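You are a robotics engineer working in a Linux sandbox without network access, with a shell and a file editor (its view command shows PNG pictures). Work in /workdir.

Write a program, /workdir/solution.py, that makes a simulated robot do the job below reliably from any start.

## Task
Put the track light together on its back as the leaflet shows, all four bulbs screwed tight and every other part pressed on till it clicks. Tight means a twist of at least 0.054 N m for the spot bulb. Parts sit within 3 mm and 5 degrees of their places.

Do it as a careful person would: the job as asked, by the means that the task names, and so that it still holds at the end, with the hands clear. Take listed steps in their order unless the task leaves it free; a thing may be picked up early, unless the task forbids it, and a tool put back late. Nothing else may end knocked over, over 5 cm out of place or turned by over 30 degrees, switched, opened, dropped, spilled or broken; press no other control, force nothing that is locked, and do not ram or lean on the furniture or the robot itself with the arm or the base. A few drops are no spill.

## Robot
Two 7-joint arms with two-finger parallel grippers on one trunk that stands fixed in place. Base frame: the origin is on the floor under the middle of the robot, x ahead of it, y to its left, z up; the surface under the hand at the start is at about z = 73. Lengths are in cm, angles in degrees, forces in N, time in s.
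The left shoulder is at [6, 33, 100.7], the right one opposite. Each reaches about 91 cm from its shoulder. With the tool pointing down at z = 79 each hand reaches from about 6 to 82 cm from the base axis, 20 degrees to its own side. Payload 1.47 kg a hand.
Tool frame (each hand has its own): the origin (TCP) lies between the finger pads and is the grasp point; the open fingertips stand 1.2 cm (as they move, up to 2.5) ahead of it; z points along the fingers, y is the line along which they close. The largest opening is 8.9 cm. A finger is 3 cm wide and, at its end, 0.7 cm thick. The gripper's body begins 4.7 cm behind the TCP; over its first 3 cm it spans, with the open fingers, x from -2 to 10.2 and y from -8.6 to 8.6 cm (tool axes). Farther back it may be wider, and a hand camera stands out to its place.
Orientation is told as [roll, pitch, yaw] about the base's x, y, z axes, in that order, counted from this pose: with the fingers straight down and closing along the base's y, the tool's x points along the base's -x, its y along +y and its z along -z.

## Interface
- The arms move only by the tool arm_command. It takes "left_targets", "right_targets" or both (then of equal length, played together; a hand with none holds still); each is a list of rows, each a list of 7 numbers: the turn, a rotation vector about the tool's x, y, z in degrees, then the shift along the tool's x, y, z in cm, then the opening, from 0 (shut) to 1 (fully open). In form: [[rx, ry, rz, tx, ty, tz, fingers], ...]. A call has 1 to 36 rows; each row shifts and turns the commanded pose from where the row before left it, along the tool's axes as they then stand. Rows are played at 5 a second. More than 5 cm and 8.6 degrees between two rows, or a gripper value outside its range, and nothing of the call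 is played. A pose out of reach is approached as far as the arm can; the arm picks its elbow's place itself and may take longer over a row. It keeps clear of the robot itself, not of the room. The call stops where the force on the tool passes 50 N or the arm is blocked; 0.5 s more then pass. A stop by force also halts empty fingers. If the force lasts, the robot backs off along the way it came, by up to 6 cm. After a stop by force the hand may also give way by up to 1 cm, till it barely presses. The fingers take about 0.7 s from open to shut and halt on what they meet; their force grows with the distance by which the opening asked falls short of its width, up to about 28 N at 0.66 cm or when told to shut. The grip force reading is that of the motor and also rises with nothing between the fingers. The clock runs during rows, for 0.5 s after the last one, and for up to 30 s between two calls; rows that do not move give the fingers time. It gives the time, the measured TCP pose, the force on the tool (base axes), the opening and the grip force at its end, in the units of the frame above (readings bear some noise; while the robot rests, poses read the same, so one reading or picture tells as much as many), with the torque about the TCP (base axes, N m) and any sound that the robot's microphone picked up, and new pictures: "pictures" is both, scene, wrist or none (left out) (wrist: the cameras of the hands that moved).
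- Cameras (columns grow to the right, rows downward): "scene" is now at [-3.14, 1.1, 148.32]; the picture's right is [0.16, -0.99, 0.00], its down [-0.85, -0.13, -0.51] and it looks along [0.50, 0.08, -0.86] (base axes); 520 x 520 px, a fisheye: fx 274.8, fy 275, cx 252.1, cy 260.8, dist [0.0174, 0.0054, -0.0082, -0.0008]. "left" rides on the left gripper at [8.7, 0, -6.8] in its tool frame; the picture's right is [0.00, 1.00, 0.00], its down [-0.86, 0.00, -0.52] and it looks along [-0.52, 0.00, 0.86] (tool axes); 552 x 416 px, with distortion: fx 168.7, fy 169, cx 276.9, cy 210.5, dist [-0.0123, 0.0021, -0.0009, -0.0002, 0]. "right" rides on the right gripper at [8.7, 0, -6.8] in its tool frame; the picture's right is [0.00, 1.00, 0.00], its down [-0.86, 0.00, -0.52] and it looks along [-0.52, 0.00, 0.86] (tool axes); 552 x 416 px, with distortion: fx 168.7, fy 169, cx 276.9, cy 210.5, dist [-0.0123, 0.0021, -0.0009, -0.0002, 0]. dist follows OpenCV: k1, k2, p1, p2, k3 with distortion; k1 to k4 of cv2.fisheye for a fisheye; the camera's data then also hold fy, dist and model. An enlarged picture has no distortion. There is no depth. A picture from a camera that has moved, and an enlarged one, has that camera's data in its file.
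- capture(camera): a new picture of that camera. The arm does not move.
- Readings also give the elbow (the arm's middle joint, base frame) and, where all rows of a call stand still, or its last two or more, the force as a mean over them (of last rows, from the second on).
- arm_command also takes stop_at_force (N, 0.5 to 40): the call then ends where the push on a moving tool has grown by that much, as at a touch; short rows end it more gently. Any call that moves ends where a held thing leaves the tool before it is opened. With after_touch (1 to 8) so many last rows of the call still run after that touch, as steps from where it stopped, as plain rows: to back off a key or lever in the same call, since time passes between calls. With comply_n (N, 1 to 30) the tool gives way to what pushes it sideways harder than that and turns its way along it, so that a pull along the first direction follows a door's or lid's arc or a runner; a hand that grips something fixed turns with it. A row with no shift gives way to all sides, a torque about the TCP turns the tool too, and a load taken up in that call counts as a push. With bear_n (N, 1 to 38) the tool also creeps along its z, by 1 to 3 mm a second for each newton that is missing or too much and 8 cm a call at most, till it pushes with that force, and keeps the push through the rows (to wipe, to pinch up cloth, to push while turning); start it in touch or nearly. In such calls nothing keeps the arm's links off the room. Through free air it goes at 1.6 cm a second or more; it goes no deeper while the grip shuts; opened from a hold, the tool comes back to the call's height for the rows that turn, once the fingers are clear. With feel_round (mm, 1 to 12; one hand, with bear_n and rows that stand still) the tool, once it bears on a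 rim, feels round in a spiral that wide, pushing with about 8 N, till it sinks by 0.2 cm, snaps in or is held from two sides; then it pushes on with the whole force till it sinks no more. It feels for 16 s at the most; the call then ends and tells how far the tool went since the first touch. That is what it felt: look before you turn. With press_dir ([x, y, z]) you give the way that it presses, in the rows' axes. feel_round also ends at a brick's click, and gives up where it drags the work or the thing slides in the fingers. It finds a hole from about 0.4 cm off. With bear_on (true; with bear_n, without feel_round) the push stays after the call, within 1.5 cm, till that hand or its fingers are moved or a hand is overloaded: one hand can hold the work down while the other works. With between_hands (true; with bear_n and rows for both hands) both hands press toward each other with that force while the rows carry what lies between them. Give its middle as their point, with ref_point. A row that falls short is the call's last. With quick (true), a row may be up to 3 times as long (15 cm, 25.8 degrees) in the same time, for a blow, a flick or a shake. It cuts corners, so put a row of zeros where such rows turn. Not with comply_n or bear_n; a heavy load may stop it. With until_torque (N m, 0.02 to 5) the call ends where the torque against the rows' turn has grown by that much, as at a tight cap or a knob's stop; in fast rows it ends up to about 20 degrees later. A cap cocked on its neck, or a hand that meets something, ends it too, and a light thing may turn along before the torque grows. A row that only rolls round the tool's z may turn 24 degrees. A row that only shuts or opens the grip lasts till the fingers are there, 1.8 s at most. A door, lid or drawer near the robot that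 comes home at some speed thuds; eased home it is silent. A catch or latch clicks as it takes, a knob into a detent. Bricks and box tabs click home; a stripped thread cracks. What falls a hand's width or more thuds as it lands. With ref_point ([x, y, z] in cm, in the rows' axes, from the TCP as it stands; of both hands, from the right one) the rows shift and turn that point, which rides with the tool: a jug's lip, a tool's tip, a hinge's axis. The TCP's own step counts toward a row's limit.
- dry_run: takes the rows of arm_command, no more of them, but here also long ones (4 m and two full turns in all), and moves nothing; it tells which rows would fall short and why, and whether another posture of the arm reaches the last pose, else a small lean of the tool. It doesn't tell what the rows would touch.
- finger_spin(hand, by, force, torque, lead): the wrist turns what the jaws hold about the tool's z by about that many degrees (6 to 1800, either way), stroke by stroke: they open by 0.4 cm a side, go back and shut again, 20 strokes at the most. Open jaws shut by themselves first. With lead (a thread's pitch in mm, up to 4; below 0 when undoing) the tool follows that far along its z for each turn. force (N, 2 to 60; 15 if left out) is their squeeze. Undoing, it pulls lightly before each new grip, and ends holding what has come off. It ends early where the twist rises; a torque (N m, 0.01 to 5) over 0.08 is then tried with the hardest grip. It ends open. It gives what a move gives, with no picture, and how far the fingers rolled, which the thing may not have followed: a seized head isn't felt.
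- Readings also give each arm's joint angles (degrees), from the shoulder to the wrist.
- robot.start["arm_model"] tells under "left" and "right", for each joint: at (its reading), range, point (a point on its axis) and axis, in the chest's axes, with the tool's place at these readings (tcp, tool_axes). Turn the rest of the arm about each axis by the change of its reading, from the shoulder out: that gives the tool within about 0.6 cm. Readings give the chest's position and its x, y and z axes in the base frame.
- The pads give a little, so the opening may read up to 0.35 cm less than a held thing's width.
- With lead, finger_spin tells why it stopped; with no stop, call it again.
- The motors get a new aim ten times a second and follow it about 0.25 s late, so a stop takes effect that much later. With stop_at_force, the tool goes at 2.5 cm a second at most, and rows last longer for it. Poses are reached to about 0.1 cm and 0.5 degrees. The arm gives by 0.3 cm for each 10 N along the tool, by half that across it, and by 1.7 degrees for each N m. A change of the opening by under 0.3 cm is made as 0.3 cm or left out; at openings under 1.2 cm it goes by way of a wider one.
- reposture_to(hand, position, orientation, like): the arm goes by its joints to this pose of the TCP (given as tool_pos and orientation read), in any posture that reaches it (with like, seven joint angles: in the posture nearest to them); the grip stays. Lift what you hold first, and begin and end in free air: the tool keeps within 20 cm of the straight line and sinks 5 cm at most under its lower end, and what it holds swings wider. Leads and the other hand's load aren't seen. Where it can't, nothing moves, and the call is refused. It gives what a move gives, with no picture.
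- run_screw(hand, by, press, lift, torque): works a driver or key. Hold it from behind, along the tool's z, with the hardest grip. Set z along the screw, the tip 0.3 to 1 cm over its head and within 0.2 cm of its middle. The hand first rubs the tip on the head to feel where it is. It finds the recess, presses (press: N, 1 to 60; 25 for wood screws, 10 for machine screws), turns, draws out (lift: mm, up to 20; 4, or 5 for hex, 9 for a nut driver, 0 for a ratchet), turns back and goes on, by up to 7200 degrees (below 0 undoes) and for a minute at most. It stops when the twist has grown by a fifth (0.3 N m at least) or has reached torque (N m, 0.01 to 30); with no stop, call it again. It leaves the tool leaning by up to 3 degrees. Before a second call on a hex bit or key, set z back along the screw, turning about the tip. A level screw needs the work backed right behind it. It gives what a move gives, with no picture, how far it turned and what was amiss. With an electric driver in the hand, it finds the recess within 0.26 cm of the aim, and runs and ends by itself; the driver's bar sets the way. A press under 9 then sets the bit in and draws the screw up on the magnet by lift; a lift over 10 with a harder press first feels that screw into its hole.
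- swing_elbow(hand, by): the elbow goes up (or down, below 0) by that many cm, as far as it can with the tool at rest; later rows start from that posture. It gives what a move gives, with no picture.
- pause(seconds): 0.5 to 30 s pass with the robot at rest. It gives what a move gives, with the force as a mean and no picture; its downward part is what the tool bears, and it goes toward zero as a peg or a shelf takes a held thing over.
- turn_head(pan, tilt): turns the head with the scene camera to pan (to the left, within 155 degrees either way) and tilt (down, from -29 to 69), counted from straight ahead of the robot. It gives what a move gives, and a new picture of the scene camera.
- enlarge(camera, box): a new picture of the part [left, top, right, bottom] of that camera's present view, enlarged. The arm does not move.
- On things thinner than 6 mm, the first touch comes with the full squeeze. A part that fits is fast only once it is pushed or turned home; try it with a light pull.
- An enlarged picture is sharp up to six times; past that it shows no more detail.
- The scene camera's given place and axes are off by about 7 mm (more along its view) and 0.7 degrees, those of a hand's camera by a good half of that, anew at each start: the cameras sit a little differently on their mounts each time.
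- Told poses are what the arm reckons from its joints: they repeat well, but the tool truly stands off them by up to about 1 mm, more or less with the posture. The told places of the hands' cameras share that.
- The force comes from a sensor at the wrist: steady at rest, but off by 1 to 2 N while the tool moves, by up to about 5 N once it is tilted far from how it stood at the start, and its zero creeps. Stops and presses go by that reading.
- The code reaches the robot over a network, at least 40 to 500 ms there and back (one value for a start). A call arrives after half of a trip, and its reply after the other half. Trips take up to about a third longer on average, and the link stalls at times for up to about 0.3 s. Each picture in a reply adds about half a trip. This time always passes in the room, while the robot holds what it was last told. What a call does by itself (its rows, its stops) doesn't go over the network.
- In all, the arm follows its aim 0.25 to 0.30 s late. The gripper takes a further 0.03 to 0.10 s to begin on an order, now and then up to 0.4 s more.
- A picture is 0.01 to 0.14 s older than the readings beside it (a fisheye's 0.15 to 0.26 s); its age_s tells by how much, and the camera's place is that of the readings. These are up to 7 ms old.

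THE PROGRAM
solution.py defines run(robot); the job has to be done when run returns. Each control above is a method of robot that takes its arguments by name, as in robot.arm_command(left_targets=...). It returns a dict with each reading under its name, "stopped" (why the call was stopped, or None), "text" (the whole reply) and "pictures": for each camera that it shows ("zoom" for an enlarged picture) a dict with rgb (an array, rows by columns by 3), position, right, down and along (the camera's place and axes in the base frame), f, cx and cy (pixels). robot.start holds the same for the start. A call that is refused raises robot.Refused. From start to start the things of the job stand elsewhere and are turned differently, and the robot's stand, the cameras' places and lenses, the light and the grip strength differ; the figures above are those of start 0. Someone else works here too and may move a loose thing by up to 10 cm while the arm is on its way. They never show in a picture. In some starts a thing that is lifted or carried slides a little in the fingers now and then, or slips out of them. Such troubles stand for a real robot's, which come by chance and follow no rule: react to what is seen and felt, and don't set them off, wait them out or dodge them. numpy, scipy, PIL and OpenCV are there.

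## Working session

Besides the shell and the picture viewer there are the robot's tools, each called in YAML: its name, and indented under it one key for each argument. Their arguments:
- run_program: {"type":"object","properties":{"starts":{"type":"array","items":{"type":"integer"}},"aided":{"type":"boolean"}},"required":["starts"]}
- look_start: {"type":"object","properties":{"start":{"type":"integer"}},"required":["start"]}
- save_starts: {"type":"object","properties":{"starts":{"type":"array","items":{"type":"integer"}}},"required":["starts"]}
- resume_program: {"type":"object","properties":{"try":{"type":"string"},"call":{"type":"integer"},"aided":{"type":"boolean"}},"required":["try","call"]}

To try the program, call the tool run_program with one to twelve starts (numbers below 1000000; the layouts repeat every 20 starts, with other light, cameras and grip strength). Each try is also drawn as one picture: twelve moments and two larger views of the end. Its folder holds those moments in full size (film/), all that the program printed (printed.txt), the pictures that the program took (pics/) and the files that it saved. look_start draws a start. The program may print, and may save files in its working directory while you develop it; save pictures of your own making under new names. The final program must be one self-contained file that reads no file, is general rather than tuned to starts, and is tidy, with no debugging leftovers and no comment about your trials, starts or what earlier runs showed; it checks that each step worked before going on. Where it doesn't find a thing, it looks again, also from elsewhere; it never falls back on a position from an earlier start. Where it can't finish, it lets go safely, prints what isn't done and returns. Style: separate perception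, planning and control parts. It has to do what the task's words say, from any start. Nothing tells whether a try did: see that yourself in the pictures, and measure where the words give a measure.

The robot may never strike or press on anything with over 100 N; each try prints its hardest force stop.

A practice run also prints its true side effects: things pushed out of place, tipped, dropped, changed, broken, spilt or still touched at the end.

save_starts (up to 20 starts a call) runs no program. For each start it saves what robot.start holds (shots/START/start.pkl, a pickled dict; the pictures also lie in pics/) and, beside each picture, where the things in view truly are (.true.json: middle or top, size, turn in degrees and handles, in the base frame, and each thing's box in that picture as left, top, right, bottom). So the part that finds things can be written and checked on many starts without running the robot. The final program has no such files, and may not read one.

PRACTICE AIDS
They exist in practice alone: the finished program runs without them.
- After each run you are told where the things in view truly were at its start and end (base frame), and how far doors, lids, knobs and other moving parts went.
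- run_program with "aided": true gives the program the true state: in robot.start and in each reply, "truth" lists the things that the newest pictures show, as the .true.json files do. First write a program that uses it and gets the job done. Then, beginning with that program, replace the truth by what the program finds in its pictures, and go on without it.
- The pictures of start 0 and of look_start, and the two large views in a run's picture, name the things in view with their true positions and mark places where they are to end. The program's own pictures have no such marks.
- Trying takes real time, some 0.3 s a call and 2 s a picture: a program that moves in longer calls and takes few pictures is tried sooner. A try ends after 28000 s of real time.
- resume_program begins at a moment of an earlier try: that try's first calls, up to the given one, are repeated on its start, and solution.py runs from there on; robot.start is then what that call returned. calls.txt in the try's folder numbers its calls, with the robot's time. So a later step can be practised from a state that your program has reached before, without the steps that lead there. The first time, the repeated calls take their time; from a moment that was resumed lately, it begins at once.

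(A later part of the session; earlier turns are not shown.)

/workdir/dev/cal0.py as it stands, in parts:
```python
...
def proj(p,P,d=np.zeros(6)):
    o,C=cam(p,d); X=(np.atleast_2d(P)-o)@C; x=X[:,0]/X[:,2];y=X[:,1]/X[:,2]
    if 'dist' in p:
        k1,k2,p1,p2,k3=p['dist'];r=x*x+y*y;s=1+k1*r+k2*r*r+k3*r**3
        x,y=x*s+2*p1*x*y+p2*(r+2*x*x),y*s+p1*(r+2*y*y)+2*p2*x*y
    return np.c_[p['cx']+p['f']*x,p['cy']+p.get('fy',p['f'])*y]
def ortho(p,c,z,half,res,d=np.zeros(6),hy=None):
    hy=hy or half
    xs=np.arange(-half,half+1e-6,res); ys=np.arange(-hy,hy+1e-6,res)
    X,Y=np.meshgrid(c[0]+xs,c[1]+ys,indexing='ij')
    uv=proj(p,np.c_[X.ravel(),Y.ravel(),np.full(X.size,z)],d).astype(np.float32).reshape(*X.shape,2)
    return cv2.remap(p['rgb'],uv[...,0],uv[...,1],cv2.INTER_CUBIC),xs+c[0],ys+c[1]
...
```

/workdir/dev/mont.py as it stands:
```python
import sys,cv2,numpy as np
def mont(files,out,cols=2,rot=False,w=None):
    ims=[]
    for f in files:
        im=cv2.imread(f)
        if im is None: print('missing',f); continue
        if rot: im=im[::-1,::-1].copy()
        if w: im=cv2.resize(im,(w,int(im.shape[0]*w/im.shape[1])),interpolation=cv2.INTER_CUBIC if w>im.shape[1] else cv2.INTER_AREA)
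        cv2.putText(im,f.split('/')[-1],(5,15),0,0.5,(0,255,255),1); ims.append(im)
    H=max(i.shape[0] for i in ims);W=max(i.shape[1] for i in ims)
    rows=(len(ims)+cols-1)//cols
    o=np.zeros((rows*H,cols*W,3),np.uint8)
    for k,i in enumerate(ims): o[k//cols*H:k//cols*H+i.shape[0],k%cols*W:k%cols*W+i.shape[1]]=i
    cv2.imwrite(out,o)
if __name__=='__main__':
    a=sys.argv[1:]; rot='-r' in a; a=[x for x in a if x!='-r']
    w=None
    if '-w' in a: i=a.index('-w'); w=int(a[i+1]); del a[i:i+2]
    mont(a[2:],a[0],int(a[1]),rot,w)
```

run_program:
  starts: [0,5,9,14]

```text
start 0: the program ran to its end; ended at 234 s after 174 calls; force stops 0; side effects: none; picture: runs/015_start0/film.png
truly, at the start (base frame, cm): end stop middle [70.8, 39.2, 76.2], turned -90.0 degrees; track adapter middle [54.5, 25.7, 78.8], turned -90.0 degrees; track adapter middle [54.5, -13.3, 78.8], turned -90.0 degrees; track adapter middle [54.5, -22.3, 78.8], turned -90.0 degrees; end stop middle [70.8, -35.8, 76.2], turned -90.0 degrees; lamp holder middle [45.5, 16.9, 77.2], turned -90.0 degrees; lamp holder middle [45.5, -4.1, 77.2], turned -90.0 degrees; power connector middle [63.0, 39.2, 76.2], turned -90.0 degrees; lamp holder middle [45.5, -13.5, 77.2], turned -90.0 degrees; spot bulb middle [45.5, 35.2, 78.3], turned -90.0 degrees; connector cover middle [63.5, -36.6, 76.9], turned -90.0 degrees; spot bulb middle [45.5, -22.8, 78.3], turned -90.0 degrees; spot bulb middle [45.5, -31.8, 78.3], turned -90.0 degrees; lamp shade middle [54.5, 35.2, 77.7], turned -90.0 degrees; track adapter middle [54.5, 16.7, 78.8], turned -90.0 degrees; lamp shade middle [54.5, -3.8, 77.7], turned -90.0 degrees
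truly, at the end (base frame, cm): end stop middle [70.8, 39.2, 76.2], turned -90.0 degrees; track adapter middle [54.5, 25.7, 78.8], turned -90.0 degrees; track adapter middle [54.5, -13.3, 78.8], turned -90.0 degrees; track adapter middle [54.5, -22.3, 78.8], turned -90.0 degrees; end stop middle [70.8, -35.8, 76.2], turned -90.0 degrees; lamp holder middle [46.6, 13.8, 77.2], turned -89.0 degrees; lamp holder middle [45.5, -4.1, 77.2], turned -90.0 degrees; power connector middle [63.0, 39.2, 76.2], turned -90.0 degrees; lamp holder middle [45.5, -13.5, 77.2], turned -90.0 degrees; spot bulb middle [45.5, 35.2, 78.3], turned -90.0 degrees; connector cover middle [63.5, -36.6, 76.9], turned -90.0 degrees; spot bulb middle [45.5, -22.8, 78.3], turned -90.0 degrees; spot bulb middle [45.5, -31.8, 78.3], turned -90.0 degrees; lamp shade middle [54.5, 35.2, 77.7], turned -90.0 degrees; track adapter middle [54.5, 16.7, 78.8], turned -90.0 degrees; lamp shade middle [54.5, -3.8, 77.7], turned -90.0 degrees
done 233.9

start 5: the program ran to its end; ended at 130 s after 102 calls; force stops 0; side effects: none; picture: runs/015_start5/film.png
truly, at the start (base frame, cm): end stop middle [70.8, 39.2, 76.2], turned -90.0 degrees; track adapter middle [54.5, 25.7, 78.8], turned -90.0 degrees; track adapter middle [54.5, -13.3, 78.8], turned -90.0 degrees; track adapter middle [54.5, -22.3, 78.8], turned -90.0 degrees; end stop middle [70.8, -35.8, 76.2], turned -90.0 degrees; lamp holder middle [45.5, 16.9, 77.2], turned -90.0 degrees; lamp holder middle [45.5, -4.1, 77.2], turned -90.0 degrees; power connector middle [63.0, 39.2, 76.2], turned -90.0 degrees; lamp holder middle [45.5, -13.5, 77.2], turned -90.0 degrees; spot bulb middle [45.5, 35.2, 78.3],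 turned -90.0 degrees; connector cover middle [63.5, -36.6, 76.9], turned -90.0 degrees; spot bulb middle [45.5, -22.8, 78.3], turned -90.0 degrees; spot bulb middle [45.5, -31.8, 78.3], turned -90.0 degrees; lamp shade middle [54.5, 35.2, 77.7], turned -90.0 degrees; track adapter middle [54.5, 16.7, 78.8], turned -90.0 degrees; lamp shade middle [54.5, -3.8, 77.7], turned -90.0 degrees
truly, at the end (base frame, cm): end stop middle [70.8, 39.2, 76.2], turned -90.0 degrees; track adapter middle [54.5, 25.7, 78.8], turned -90.0 degrees; track adapter middle [54.5, -13.3, 78.8], turned -90.0 degrees; track adapter middle [54.5, -22.3, 78.8], turned -90.0 degrees; end stop middle [70.8, -35.8, 76.2], turned -90.0 degrees; lamp holder middle [45.5, 16.9, 77.2], turned -90.0 degrees; lamp holder middle [45.5, -4.1, 77.2], turned -90.0 degrees; power connector middle [63.0, 39.2, 76.2], turned -90.0 degrees; lamp holder middle [45.5, -13.5, 77.2], turned -90.0 degrees; spot bulb middle [45.5, 35.2, 78.3], turned -90.0 degrees; connector cover middle [63.5, -36.6, 76.9], turned -90.0 degrees; spot bulb middle [45.5, -22.8, 78.3], turned -90.0 degrees; spot bulb middle [45.5, -31.8, 78.3], turned -90.0 degrees; lamp shade middle [54.5, 35.2, 77.7], turned -90.0 degrees; track adapter middle [54.5, 16.7, 78.8], turned -90.0 degrees; lamp shade middle [54.5, -3.8, 77.7], turned -90.0 degrees
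done 129.6

start 9: the program ran to its end; ended at 126 s after 102 calls; force stops 0; side effects: none; picture: runs/015_start9/film.png
truly, at the start (base frame, cm): end stop middle [70.8, 39.2, 76.2], turned -90.0 degrees; track adapter middle [54.5, 25.7, 78.8], turned -90.0 degrees; track adapter middle [54.5, -13.3, 78.8], turned -90.0 degrees; track adapter middle [54.5, -22.3, 78.8], turned -90.0 degrees; end stop middle [70.8, -35.8, 76.2], turned -90.0 degrees; lamp holder middle [45.5, 16.9, 77.2], turned -90.0 degrees; lamp holder middle [45.5, -4.1, 77.2], turned -90.0 degrees; power connector middle [63.0, 39.2, 76.2], turned -90.0 degrees; lamp holder middle [45.5, -13.5, 77.2], turned -90.0 degrees; spot bulb middle [45.5, 35.2, 78.3], turned -90.0 degrees; connector cover middle [63.5, -36.6, 76.9], turned -90.0 degrees; spot bulb middle [45.5, -22.8, 78.3], turned -90.0 degrees; spot bulb middle [45.5, -31.8, 78.3], turned -90.0 degrees; lamp shade middle [54.5, 35.2, 77.7], turned -90.0 degrees; track adapter middle [54.5, 16.7, 78.8], turned -90.0 degrees; lamp shade middle [54.5, -3.8, 77.7], turned -90.0 degrees
truly, at the end (base frame, cm): end stop middle [70.8, 39.2, 76.2], turned -90.0 degrees; track adapter middle [54.5, 25.7, 78.8], turned -90.0 degrees; track adapter middle [54.5, -13.3, 78.8], turned -90.0 degrees; track adapter middle [54.5, -22.3, 78.8], turned -90.0 degrees; end stop middle [70.8, -35.8, 76.2], turned -90.0 degrees; lamp holder middle [45.5, 16.9, 77.2], turned -90.0 degrees; lamp holder middle [45.5, -4.1, 77.2], turned -90.0 degrees; power connector middle [63.0, 39.2, 76.2], turned -90.0 degrees; lamp holder middle [45.5, -13.5, 77.2], turned -90.0 degrees; spot bulb middle [45.5, 35.2, 78.3],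 turned -90.0 degrees; connector cover middle [63.5, -36.6, 76.9], turned -90.0 degrees; spot bulb middle [45.5, -22.8, 78.3], turned -90.0 degrees; spot bulb middle [45.5, -31.8, 78.3], turned -90.0 degrees; lamp shade middle [54.5, 35.2, 77.7], turned -90.0 degrees; track adapter middle [54.5, 16.7, 78.8], turned -90.0 degrees; lamp shade middle [54.5, -3.8, 77.7], turned -90.0 degrees
done 125.6

start 14: the program ran to its end; ended at 122 s after 102 calls; force stops 0; side effects: none; picture: runs/015_start14/film.png
truly, at the start (base frame, cm): end stop middle [70.8, 39.2, 76.2], turned -90.0 degrees; track adapter middle [54.5, 25.7, 78.8], turned -90.0 degrees; track adapter middle [54.5, -13.3, 78.8], turned -90.0 degrees; track adapter middle [54.5, -22.3, 78.8], turned -90.0 degrees; end stop middle [70.8, -35.8, 76.2], turned -90.0 degrees; lamp holder middle [45.5, 16.9, 77.2], turned -90.0 degrees; lamp holder middle [45.5, -4.1, 77.2], turned -90.0 degrees; power connector middle [63.0, 39.2, 76.2], turned -90.0 degrees; lamp holder middle [45.5, -13.5, 77.2], turned -90.0 degrees; spot bulb middle [45.5, 35.2, 78.3], turned -90.0 degrees; connector cover middle [63.5, -36.6, 76.9], turned -90.0 degrees; spot bulb middle [45.5, -22.8, 78.3], turned -90.0 degrees; spot bulb middle [45.5, -31.8, 78.3], turned -90.0 degrees; lamp shade middle [54.5, 35.2, 77.7], turned -90.0 degrees; track adapter middle [54.5, 16.7, 78.8], turned -90.0 degrees; lamp shade middle [54.5, -3.8, 77.7], turned -90.0 degrees
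truly, at the end (base frame, cm): end stop middle [70.8, 39.2, 76.2], turned -90.0 degrees; track adapter middle [54.5, 25.7, 78.8], turned -90.0 degrees; track adapter middle [54.5, -13.3, 78.8], turned -90.0 degrees; track adapter middle [54.5, -22.3, 78.8], turned -90.0 degrees; end stop middle [70.8, -35.8, 76.2], turned -90.0 degrees; lamp holder middle [45.5, 16.9, 77.2], turned -90.0 degrees; lamp holder middle [45.5, -4.1, 77.2], turned -90.0 degrees; power connector middle [63.0, 39.2, 76.2], turned -90.0 degrees; lamp holder middle [45.5, -13.5, 77.2], turned -90.0 degrees; spot bulb middle [45.5, 35.2, 78.3], turned -90.0 degrees; connector cover middle [63.5, -36.6, 76.9], turned -90.0 degrees; spot bulb middle [45.5, -22.8, 78.3], turned -90.0 degrees; spot bulb middle [45.5, -31.8, 78.3], turned -90.0 degrees; lamp shade middle [54.5, 35.2, 77.7], turned -90.0 degrees; track adapter middle [54.5, 16.7, 78.8], turned -90.0 degrees; lamp shade middle [54.5, -3.8, 77.7], turned -90.0 degrees
done 122.0
```

```bash
cd /workdir; python3 dev/mont.py /tmp/m.png 3 -w 500 runs/015_start0/l_s0.png runs/015_start0/l_s0z.png runs/015_start0/l_s1z.png runs/015_start5/r_s0z.png runs/015_start9/r_s1z.png runs/015_start14/l_s1z.png; python3 dev/mont.py /tmp/m2.png 4 -w 400 runs/015_start5/l_{bulb,holder,adapter,shade,conn,stop}_g.png runs/015_start5/r_{cover,stop}_g.png runs/015_start9/l_t{0,1,2,3}.png
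```

```text
(no output)
```

View /tmp/m.png

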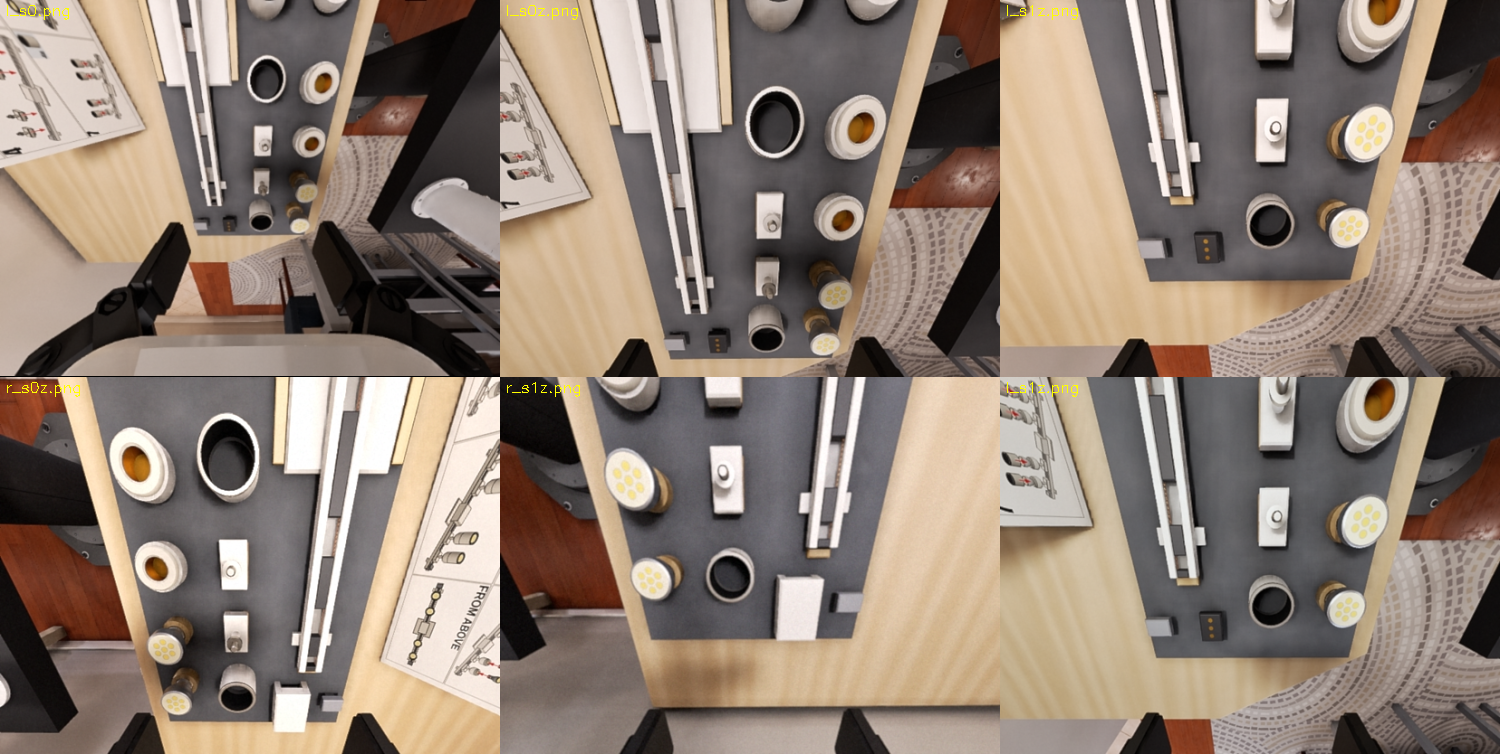

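View /tmp/m2.png

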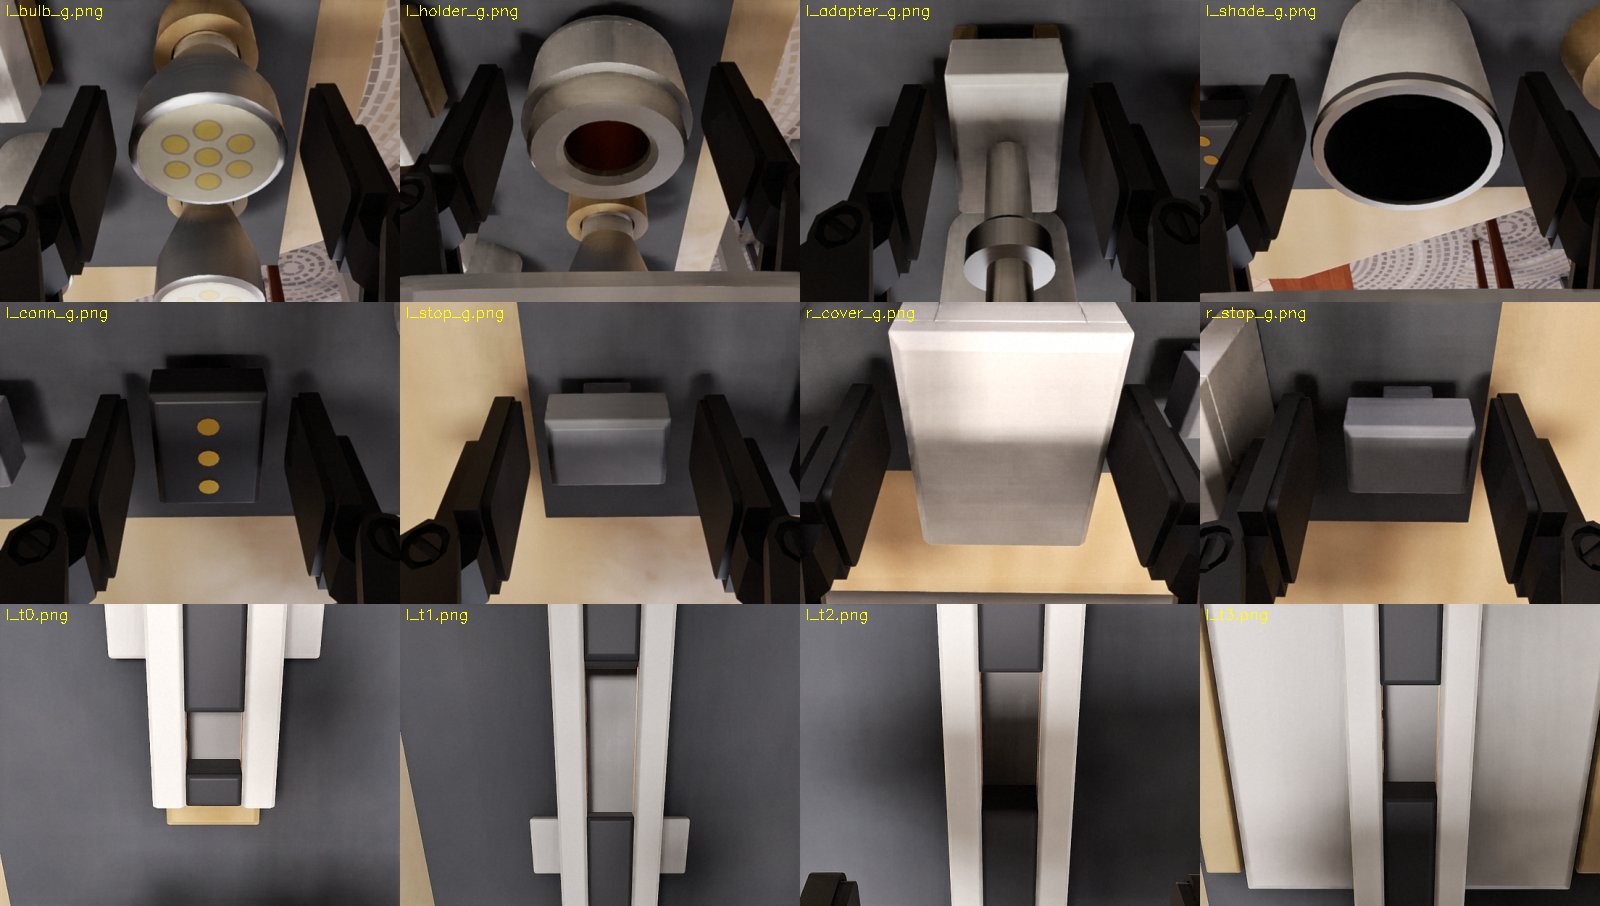

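```bash
mkdir -p /workdir/src; cd /workdir
cat > src/a_geometry.py <<'E'
"""Assembles the track light: end stops, connector, cover, adapters, holders, bulbs and shades.

The file has five parts: geometry, the catalogue of parts, perception, planning and control, and
the job that ties them together.  Lengths are in cm, angles in degrees, forces in N.  A pose is a
4 x 4 matrix in the robot's base frame unless its name says otherwise.
"""
from dataclasses import dataclass, field
from itertools import product

import cv2
import numpy as np
from scipy.optimize import least_squares
from scipy.spatial.transform import Rotation

# ==================================================================================================
# Geometry
# ==================================================================================================

UP = np.array([0.0, 0.0, 1.0])


def shift(x=0.0, y=0.0, z=0.0):
    pose = np.eye(4)
    pose[:3, 3] = x, y, z
    return pose


def turn(x=0.0, y=0.0, z=0.0):
    """The rotation by this rotation vector."""
    pose = np.eye(4)
    pose[:3, :3] = Rotation.from_rotvec([x, y, z], degrees=True).as_matrix()
    return pose


def upright(x, y, z, yaw=0.0):
    return shift(x, y, z) @ turn(z=yaw)


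def inverse(pose):
    return np.linalg.inv(pose)


def carry(pose, points):
    """The points, given in the pose's frame, in its parent's frame."""
    return np.asarray(points) @ pose[:3, :3].T + pose[:3, 3]


def rotation_vector(pose):
    return Rotation.from_matrix(pose[:3, :3]).as_rotvec(degrees=True)


def yaw_of(pose):
    return np.degrees(np.arctan2(-pose[0, 1], pose[1, 1]))


def tilt_of(pose):
    return np.degrees(np.arccos(np.clip(pose[2, 2], -1, 1)))


def wrap(angle, period=360.0):
    return (angle + period / 2) % period - period / 2


def unit(vectors):
    return vectors / np.maximum(np.linalg.norm(vectors, axis=-1, keepdims=True), 1e-9)


def gap(a, b):
    """The level distance between two poses."""
    return float(np.linalg.norm(a[:2, 3] - b[:2, 3]))


def edge_samples(points, tangents, normal_a, normal_b):
    """Rows of 12 numbers: a point of an edge, its tangent and the normals of its two faces."""
    return np.hstack([np.broadcast_to(v, points.shape)
                      for v in (points, tangents, normal_a, normal_b)])


class Block:
    """A box with bevelled edges that reaches from z0 to z1."""

    def __init__(self, length, width, z0, z1, bevel=0.0, x=0.0, y=0.0, spacing=0.2):
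        self.middle = np.array([x, y, (z0 + z1) / 2])
        self.half = np.array([length, width, z1 - z0]) / 2
        self.bevel = bevel
        axes, rows = np.eye(3), []
        for along, face, side in ((0, 1, 2), (0, 2, 1), (1, 0, 2), (1, 2, 0), (2, 0, 1), (2, 1, 0)):
            reach = max(self.half[along] - bevel - 0.1, 0.0)
            steps = np.linspace(-reach, reach, int(2 * reach / spacing) + 1)
            for sign_face, sign_side in product((-1, 1), repeat=2):
                normal, outward = sign_face * axes[face], sign_side * axes[side]
                start = self.middle + normal * self.half[face] + outward * (self.half[side] - bevel)
                rows.append(edge_samples(start + steps[:, None] * axes[along], axes[along],
                                         normal, unit(normal + outward)))
        self.edges = np.vstack(rows)

    def holds(self, points):
        out = np.abs(points - self.middle) - self.half
        corner = out + np.roll(out, 1, axis=-1) + self.bevel
        return (np.maximum(out, corner) < -0.01).all(axis=-1)

    def flanks(self, eye):
        return np.zeros((0, 6))


class Lathe:
    """A round body; its (radius, z) profile runs from the bottom outward, up and inward again."""
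    GRAIN = 0.01

    def __init__(self, profile, spacing=0.2):
        self.profile = np.array(profile, float)
        self.spacing = spacing
        steps = np.roll(self.profile, -1, axis=0) - self.profile
        self.normals = unit(np.c_[steps[:, 1], -steps[:, 0]])
        rows = []
        for (radius, z), before, after in zip(self.profile, np.roll(self.normals, 1, axis=0),
                                              self.normals):
            if radius > 0 and before[0] * after[1] - before[1] * after[0] > 0.2:
                out, tangent = self.ring(radius, spacing)
                rows.append(edge_samples(radius * out + z * UP, tangent,
                                         before[0] * out + before[1] * UP,
                                         after[0] * out + after[1] * UP))
        self.edges = np.vstack(rows)
        cells = np.round(self.profile / self.GRAIN).astype(np.int32) + 2
        section = np.zeros(cells.max(axis=0)[::-1] + 3, np.uint8)
        cv2.fillPoly(section, [cells], 1)
        section[:, :2] = section[:, 2:3]
        self.section = cv2.erode(section, np.ones((3, 3), np.uint8)).astype(bool)

    @staticmethod
    def ring(radius, spacing):
        """The outward and the tangent directions at even steps round a circle."""
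        angles = np.linspace(0, 2 * np.pi, max(12, int(2 * np.pi * radius / spacing)), False)
        out = np.c_[np.cos(angles), np.sin(angles), 0 * angles]
        return out, np.cross(UP, out)

    def holds(self, points):
        rows, columns = self.section.shape
        row = np.clip(points[..., 2] / self.GRAIN + 2.5, 0, rows - 1)
        column = np.clip(np.hypot(points[..., 0], points[..., 1]) / self.GRAIN + 2.5, 0, columns - 1)
        return self.section[row.astype(int), column.astype(int)]

    def flanks(self, eye):
        """Points and tangents of the lines along which the sides turn away from the eye."""
        rows = [np.zeros((0, 6))]
        distance, bearing = np.hypot(eye[0], eye[1]), np.arctan2(eye[1], eye[0])
        for a, b, normal in zip(self.profile, self.profile[1:], self.normals):
            length = np.linalg.norm(b - a)
            if normal[0] < 0.3 or length < 0.5:
                continue
            cosine = (a[0] - normal[1] / normal[0] * (eye[2] - a[1])) / max(distance, 1e-6)
            if abs(cosine) < 0.95:
                line = np.linspace(a, b, int(length / self.spacing) + 2)[1:-1]
                for angle in bearing + np.array([-1, 1]) * np.arccos(cosine):
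                    lift = np.array([[np.cos(angle), np.sin(angle), 0], UP])
                    rows.append(np.c_[line @ lift, np.tile(unit(b - a) @ lift, (len(line), 1))])
        return np.vstack(rows)


class Shape:
    """Solids and flat round marks (x, y, z, radius), with the origin under their middle."""
    SIGHT_STEPS = np.geomspace(0.08, 12, 22)
    CREASE_WEIGHT = 0.2

    def __init__(self, solids, marks=()):
        self.solids = solids
        rows = [solid.edges for solid in solids]
        for x, y, z, radius in marks:
            out, tangent = Lathe.ring(radius, 0.15)
            rows.append(edge_samples(radius * out + [x, y, z], tangent, UP, 0 * UP))
        self.edges = np.vstack(rows)

    def hides(self, points, eye):
        """Which of the points the shape hides from the eye."""
        sight = points[:, None] + unit(eye - points)[:, None] * self.SIGHT_STEPS[:, None]
        return np.any([solid.holds(sight).any(axis=1) for solid in self.solids], axis=0)

    def outline(self, eye, wanted):
        """Points, tangents and weights of the edges seen from the eye; creases count for less."""
        sight = unit(eye - self.edges[:, :3])
        front_a = (self.edges[:, 6:9] * sight).sum(axis=1) > 0.02
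        front_b = (self.edges[:, 9:] * sight).sum(axis=1) > 0.02
        weights = np.where(front_a & front_b, self.CREASE_WEIGHT, 1.0)
        flanks = np.vstack([solid.flanks(eye) for solid in self.solids])
        rows = np.vstack([np.c_[self.edges[:, :6], weights][front_a | front_b],
                          np.c_[flanks, np.ones(len(flanks))]])
        rows = rows[wanted(rows[:, :3])]
        rows = rows[~self.hides(rows[:, :3], eye)]
        return rows[:, :3], rows[:, 3:6], rows[:, 6]
E
cat > src/c_view.py <<'E'


# ==================================================================================================
# Perception
# ==================================================================================================

class View:
    """A hand camera's picture; `mount` is how far the camera truly sits from its told place."""

    def __init__(self, picture, mount=np.eye(4), blockers=()):
        self.picture = picture
        axes = np.c_[picture["right"], picture["down"], picture["along"]]
        self.told = shift(*picture["position"])
        self.told[:3, :3] = Rotation.from_matrix(axes).as_matrix()
        self.pose = self.told @ mount
        self.blockers = blockers
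        self.image = cv2.GaussianBlur(picture["rgb"].astype(np.float32), (0, 0), 0.7)
        self.slopes = [cv2.Sobel(self.image, -1, *d, scale=1 / 8) for d in ((1, 0), (0, 1))]

    def project(self, points, pose=None):
        local = carry(inverse(self.pose if pose is None else pose), points)
        depth = np.maximum(local[..., 2], 1e-3)
        x, y = np.clip(local[..., 0] / depth, -3, 3), np.clip(local[..., 1] / depth, -3, 3)
        k1, k2, p1, p2, k3 = self.picture.get("dist", np.zeros(5))
        r = x * x + y * y
        radial = 1 + r * (k1 + r * (k2 + r * k3))
        u = x * radial + 2 * p1 * x * y + p2 * (r + 2 * x * x)
        v = y * radial + 2 * p2 * x * y + p1 * (r + 2 * y * y)
        lens = self.picture
        return np.stack([lens["cx"] + lens["f"] * u, lens["cy"] + lens.get("fy", lens["f"]) * v], -1)

    def frames(self, pixels, margin=3):
        rows, columns = self.image.shape[:2]
        return ((pixels >= margin) & (pixels < [columns - margin, rows - margin])).all(axis=-1)

    def sees(self, points):
        """Which points lie in the picture, with no blocker (a shape and its pose) before them."""
        seen = self.frames(self.project(points))
        for shape, pose in self.blockers:
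            back = inverse(pose)
            seen[seen] = ~shape.hides(carry(back, points[seen]), carry(back, self.pose[:3, 3]))
        return seen

    def outline(self, shape, pose):
        eye = carry(inverse(pose), self.pose[:3, 3])
        return shape.outline(eye, lambda points: self.sees(carry(pose, points)))

    @staticmethod
    def sample(image, pixels):
        return cv2.remap(image, pixels.astype(np.float32), None, cv2.INTER_LINEAR,
                         borderMode=cv2.BORDER_REPLICATE)

    def nearest_edges(self, points, tangents, reach):
        """Looks across each modelled edge, by `reach` cm, for the edge in the picture.

        Gives the offsets in cm, how clear each find is (0 to 1), and how each offset changes
        with a shift of its point.
        """
        pixels = self.project(points)
        change = np.stack([self.project(points + 0.01 * axis) - pixels for axis in np.eye(3)], -1)
        along = unit(np.einsum("nij,nj->ni", change, tangents))
        across = along[:, ::-1] * [1, -1]
        gain = np.einsum("ni,nij->nj", across, change) / 0.01
        scale = np.linalg.norm(gain, axis=1)
        span = np.maximum(reach * scale, 1.5)
        steps = np.linspace(-1, 1, 2 * int(np.clip(1.5 * np.median(span), 4, 30)) + 1)
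        probes = pixels[:, None] + (span[:, None] * steps)[..., None] * across[:, None]
        slope = np.stack([sum(self.sample(s, probes + k * along[:, None]) for k in (-1.5, 0, 1.5))
                          for s in self.slopes], -1) / 3
        strength = np.linalg.norm(np.einsum("nsci,ni->nsc", slope, across), axis=-1)
        aslant = np.linalg.norm(np.einsum("nsci,ni->nsc", slope, along), axis=-1)
        before, middle, after = strength[:, :-2], strength[:, 1:-1], strength[:, 2:]
        peaks = (middle > before) & (middle >= after) & (aslant[:, 1:-1] < 0.45 * middle)
        clear = peaks * middle ** 2 / (middle ** 2 + 4.0 ** 2)
        best = np.argmax(clear * middle ** 0.25 * np.exp(-2 * steps[1:-1] ** 2), axis=1)
        pick = np.arange(len(points)), best
        bend = np.minimum(before[pick] - 2 * middle[pick] + after[pick], -1e-6)
        between = np.clip((before[pick] - after[pick]) / (2 * bend), -0.5, 0.5)
        offsets = (steps[1:-1][best] + between * (steps[1] - steps[0])) * span / scale
        return offsets, clear[pick], gain / scale[:, None]


@dataclass
class Fit:
    pose: np.ndarray
    match: float


def fit_shape(shape, guess, views, slack, reaches=(0.3, 0.2, 0.1, 0.06, 0.06)):
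    """Moves the shape from the guess till its outline lies on the edges in the views.

    `slack` is how far the guess may be off: along and about the shape's own three axes.  The
    match tells which share of the outline is found in the pictures.
    """
    slack = np.maximum(slack, 1e-4)
    error, pose, match = np.zeros(6), guess, 0.0
    for reach in reaches:
        rows, offsets, weights, modelled = [], [], [], []
        for view in views:
            points, tangents, weight = view.outline(shape, pose)
            if len(points) == 0:
                continue
            offset, clear, gain = view.nearest_edges(carry(pose, points),
                                                     tangents @ pose[:3, :3].T, reach)
            gain = gain @ pose[:3, :3]
            rows.append(np.c_[gain, np.radians(np.cross(points, gain))])
            offsets.append(offset)
            weights.append(weight * clear)
            modelled.append(weight)
        if sum(map(len, rows)) < 20:
            return Fit(guess, 0.0)
        rows, offsets, weights = np.vstack(rows), np.hstack(offsets), np.hstack(weights)
        step = np.zeros(6)
        for _ in range(6):
            trust = weights / (1 + ((offsets - rows @ step) / (0.35 * reach)) ** 2) ** 2 / 0.08 ** 2
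            step = np.linalg.solve(rows.T * trust @ rows + np.diag(slack ** -2.0),
                                   rows.T * trust @ offsets - error / slack ** 2)
        error += step
        pose = guess @ shift(*error[:3]) @ turn(*error[3:])
        match = weights @ (np.abs(offsets - rows @ step) < 0.7 * reach) / np.hstack(modelled).sum()
    return Fit(pose, float(match))
E
cat > dev/cal15.py <<'E'
# dev: calibrate the 015 datasets with the dot method, store mounts
import sys; sys.path.insert(0,'dev')
from cal0 import *
out={}
for s in (0,5,9,14):
  for n,B in (('l',(45.5,26.2)),('r',(45.5,-22.8))):
    obs=[]
    for k in range(8):
        p=pickle.load(open(f'runs/015_start{s}/{n}_c{k}.pkl','rb'))
        im,xs,ys=ortho(p,B,81.9,3,0.02); f=im.astype(float); yel=(f[...,0]+f[...,1])/2-f[...,2]
        u=None
        for th in (70,60,50,80,40,90):
            m=((yel>th)&(f[...,1]>120)).astype(np.uint8); nn,l,st,ce=cv2.connectedComponentsWithStats(m)
            kk=[i for i in range(1,nn) if 500<st[i,4]<1800 and abs(st[i,2]-st[i,3])<8]
            if len(kk)==7:
                P=np.c_[xs[0]+ce[kk,1]*0.02,ys[0]+ce[kk,0]*0.02]; u=proj(p,np.r_[P.mean(0),81.9])[0]; break
        if u is not None: obs.append((p,u))
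    def res(x): return np.concatenate([(proj(p,x[6:],x[:6])[0]-u)/p['f']*np.linalg.norm(p['position']-x[6:]) for p,u in obs])
    r=least_squares(res,np.r_[np.zeros(6),B,81.9]); print(s,n,len(obs),r.x,np.abs(r.fun).max().round(3)); out[s,n]=r.x[:6]
pickle.dump(out,open('dev/mounts15.pkl','wb'))
for s in (5,): 
  for k in ('r_stop_g','r_cover_g','l_stop_g','l_t0'): p=pickle.load(open(f'runs/015_start{s}/{k}.pkl','rb')); print(k,p['tool_p'],p['tool_o'])
E
python3 dev/cal15.py
```

```text
0 l 8 [-0.023  0.122  0.714  0.293  0.105  0.39  45.486 26.212 81.895] 0.015
0 r 8 [ -0.105  -0.231   0.211  -0.202   0.2    -0.276  45.566 -22.74   81.882] 0.008
5 l 8 [-0.06   0.129 -0.198  0.159 -0.227  0.508 45.425 26.21  81.915] 0.015
5 r 8 [ -0.088   0.059   0.145   0.175  -0.141   0.135  45.526 -22.801  81.909] 0.027
9 l 8 [-0.201  0.236  0.242 -0.321 -0.033 -0.146 45.461 26.363 81.826] 0.027
9 r 8 [ -0.074   0.056  -0.876   0.181  -0.228   0.273  45.399 -22.734  81.822] 0.015
14 l 8 [ 0.099 -0.108 -1.306  0.118 -0.474  0.059 45.496 26.146 81.914] 0.014
14 r 8 [  0.086   0.029  -0.243  -0.033  -0.188  -0.005  45.569 -22.727  81.915] 0.016
r_stop_g [70.66, -35.64, 78.6] [-0.3, 0.2, -89.8]
r_cover_g [63.32, -36.49, 79.03] [-0.3, 0.2, -89.8]
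l_stop_g [70.71, 39.13, 78.8] [0.0, 0.2, 89.9]
l_t0 [65.92, 34.37, 87.01] [0.0, 0.2, 89.9]
```

```bash
cd /workdir; cat > dev/lib.py <<'E'
import pickle,glob,sys,time
for f in sorted(glob.glob('/workdir/src/[a-e]_*.py')): exec(compile(open(f).read(),f,'exec'))
np.set_printoptions(precision=3,suppress=True,linewidth=170)
MOUNTS=pickle.load(open('/workdir/dev/mounts15.pkl','rb'))
def mnt(d): return shift(*d[:3])@turn(*d[3:])
def V15(s,name):
    p=pickle.load(open(f'/workdir/runs/015_start{s}/{name}.pkl','rb')); return View(p,mnt(MOUNTS[s,name[0]]))
def overlay(view,shape,pose,scale=1.0,im=None,col=None):
    if im is None: im=cv2.resize(view.picture['rgb'][:,:,::-1],None,fx=scale,fy=scale,interpolation=cv2.INTER_CUBIC).copy()
    P,T,W=view.outline(shape,pose)
    for (u,v),w in zip(view.project(carry(pose,P)),W):
        cv2.circle(im,(int(((u+.5)*scale-.5)*16),int(((v+.5)*scale-.5)*16)),14,col or ((0,255,0) if w>0.9 else (255,0,255)),-1,cv2.LINE_AA,4)
    return im
def crop(view,im,shape,pose,scale,size=400):
    P,T,W=view.outline(shape,pose); uv=view.project(carry(pose,P))*scale
    a=np.maximum(uv.min(0)-15,0).astype(int); b=(uv.max(0)+15).astype(int); c=im[a[1]:b[1],a[0]:b[0]]
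    k=size/max(c.shape[:2]); return cv2.resize(c,None,fx=k,fy=k,interpolation=cv2.INTER_AREA)
def tile(ims,cols,out):
    H=max(i.shape[0] for i in ims);W=max(i.shape[1] for i in ims); rows=(len(ims)+cols-1)//cols
    o=np.zeros((rows*H,cols*W,3),np.uint8)
    for k,i in enumerate(ims): o[k//cols*H:k//cols*H+i.shape[0],k%cols*W:k%cols*W+i.shape[1]]=i
    cv2.imwrite(out,o)
def desc(p): return np.r_[p[:3,3],yaw_of(p),tilt_of(p)]
E
cat > dev/dims.py <<'E'
exec(open('/workdir/dev/lib.py').read())
def stop(l=2.6,w=3.5,z0=1.2,z1=2.8,b=0.15,tl=1.5,tw=1.5): return Shape([Block(l,w,z0,z1,b),Block(tl,tw,0,z0+.2,0.05)])
def conn(l=4.4,w=3.2,z0=1.2,z1=2.7,b=0.15,d=1.2,r=0.32,zd=2.75): return Shape([Block(l,w,z0,z1,b),Block(3.0,1.5,0,z0+.2,0.05)],[(k*d,0,zd,r) for k in(-1,0,1)])
def adapter(l=5.6,w=3.2,z0=1.2,z1=3.4,b=0.15,rs=.55,c0=5.6,c1=6.4,rc=.95,rp=.45,top=8.0): return Shape([Block(l,w,z0,z1,b),Block(4,1.5,0,z0+.2,0.05),Lathe([(0,z1-.2),(rs,z1-.2),(rs,c0),(rc,c0),(rc,c1),(rp,c1),(rp,top),(0,top)])])
def cover(l=8.5,w=5.6,z1=4.2,b=0.15,t=0.9,zt=3.7): return Shape([Block(l,w,zt,z1,b)]+[Block(l,t,0,zt+.3,0.05,y=k*(w-t)/2) for k in(-1,1)])
def holder(r=2.8,r0=2.0,z0=1.0,z1=3.7,rt=2.45,top=4.8,rh=1.2,rc=1.45,zc=4.6): return Shape([Lathe([(0,0),(r0,0),(r,z0),(r,z1),(rt,z1),(rt,top),(rc,top),(rh,zc),(rh,2.5),(0,2.5)])])
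def bulb(r=2.3,z1=5.3,top=7.1,rf=2.1,zb=6.9,d=1.15,rd=0.36,rb=1.1,zn=2.4): return Shape([Lathe([(0,0),(rb,0),(rb,zn),(r,z1),(r,zb),(rf,top),(0,top)])],[(0,0,top,rd)]+[(d*np.cos(a),d*np.sin(a),top,rd) for a in np.radians(np.arange(0,360,60))])
def shade(r=2.8,rr=2.9,z1=5.4,top=5.8,ri=2.5,rt=2.8,zt=5.7): return Shape([Lathe([(ri,0),(r,0),(r,z1),(rr,z1),(rr,zt),(rt,top),(ri,top)])])
PL=dict(bulb=(45.5,26.2),holder=(45.5,16.9),adapter=(54.5,25.7),shade=(54.5,35.2),conn=(63,39.2),stop=(70.8,39.2),cover=(63.5,-36.6))
def views(k,s=0,tags=('h','g','m0','m1','m2','m3'),n=None):
    n=n or ('r' if k=='cover' else 'l'); return [V15(s,f'{n}_{k}_{t}') for t in tags]
if __name__=='__main__':
    ims=[]
    for k in sys.argv[1:]:
        s=5 if k=='holder' else 0
        sh=globals()[k](); vs=views(k,s,('h','g') if s else ('h','g','m1','m2'))
        t=time.time(); f=fit_shape(sh,upright(*PL[k],74.8,-90),vs,[.3,.3,.01,.01,.01,2]); print(k,desc(f.pose),f.match,time.time()-t)
        ims+=[crop(v,overlay(v,sh,f.pose,2),sh,f.pose,2,420) for v in vs]
    tile(ims,4,'/tmp/m.png')
E
python3 dev/dims.py stop conn adapter
```

```text
stop [ 70.766  39.211  74.799 -90.152   0.   ] 0.6064674123331363 0.14937686920166016
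conn [ 62.965  39.198  74.798 -89.861   0.   ] 0.5574811197303268 0.23334550857543945
adapter [ 54.465  25.75   74.799 -89.914   0.   ] 0.4952050607985848 0.30002689361572266
```

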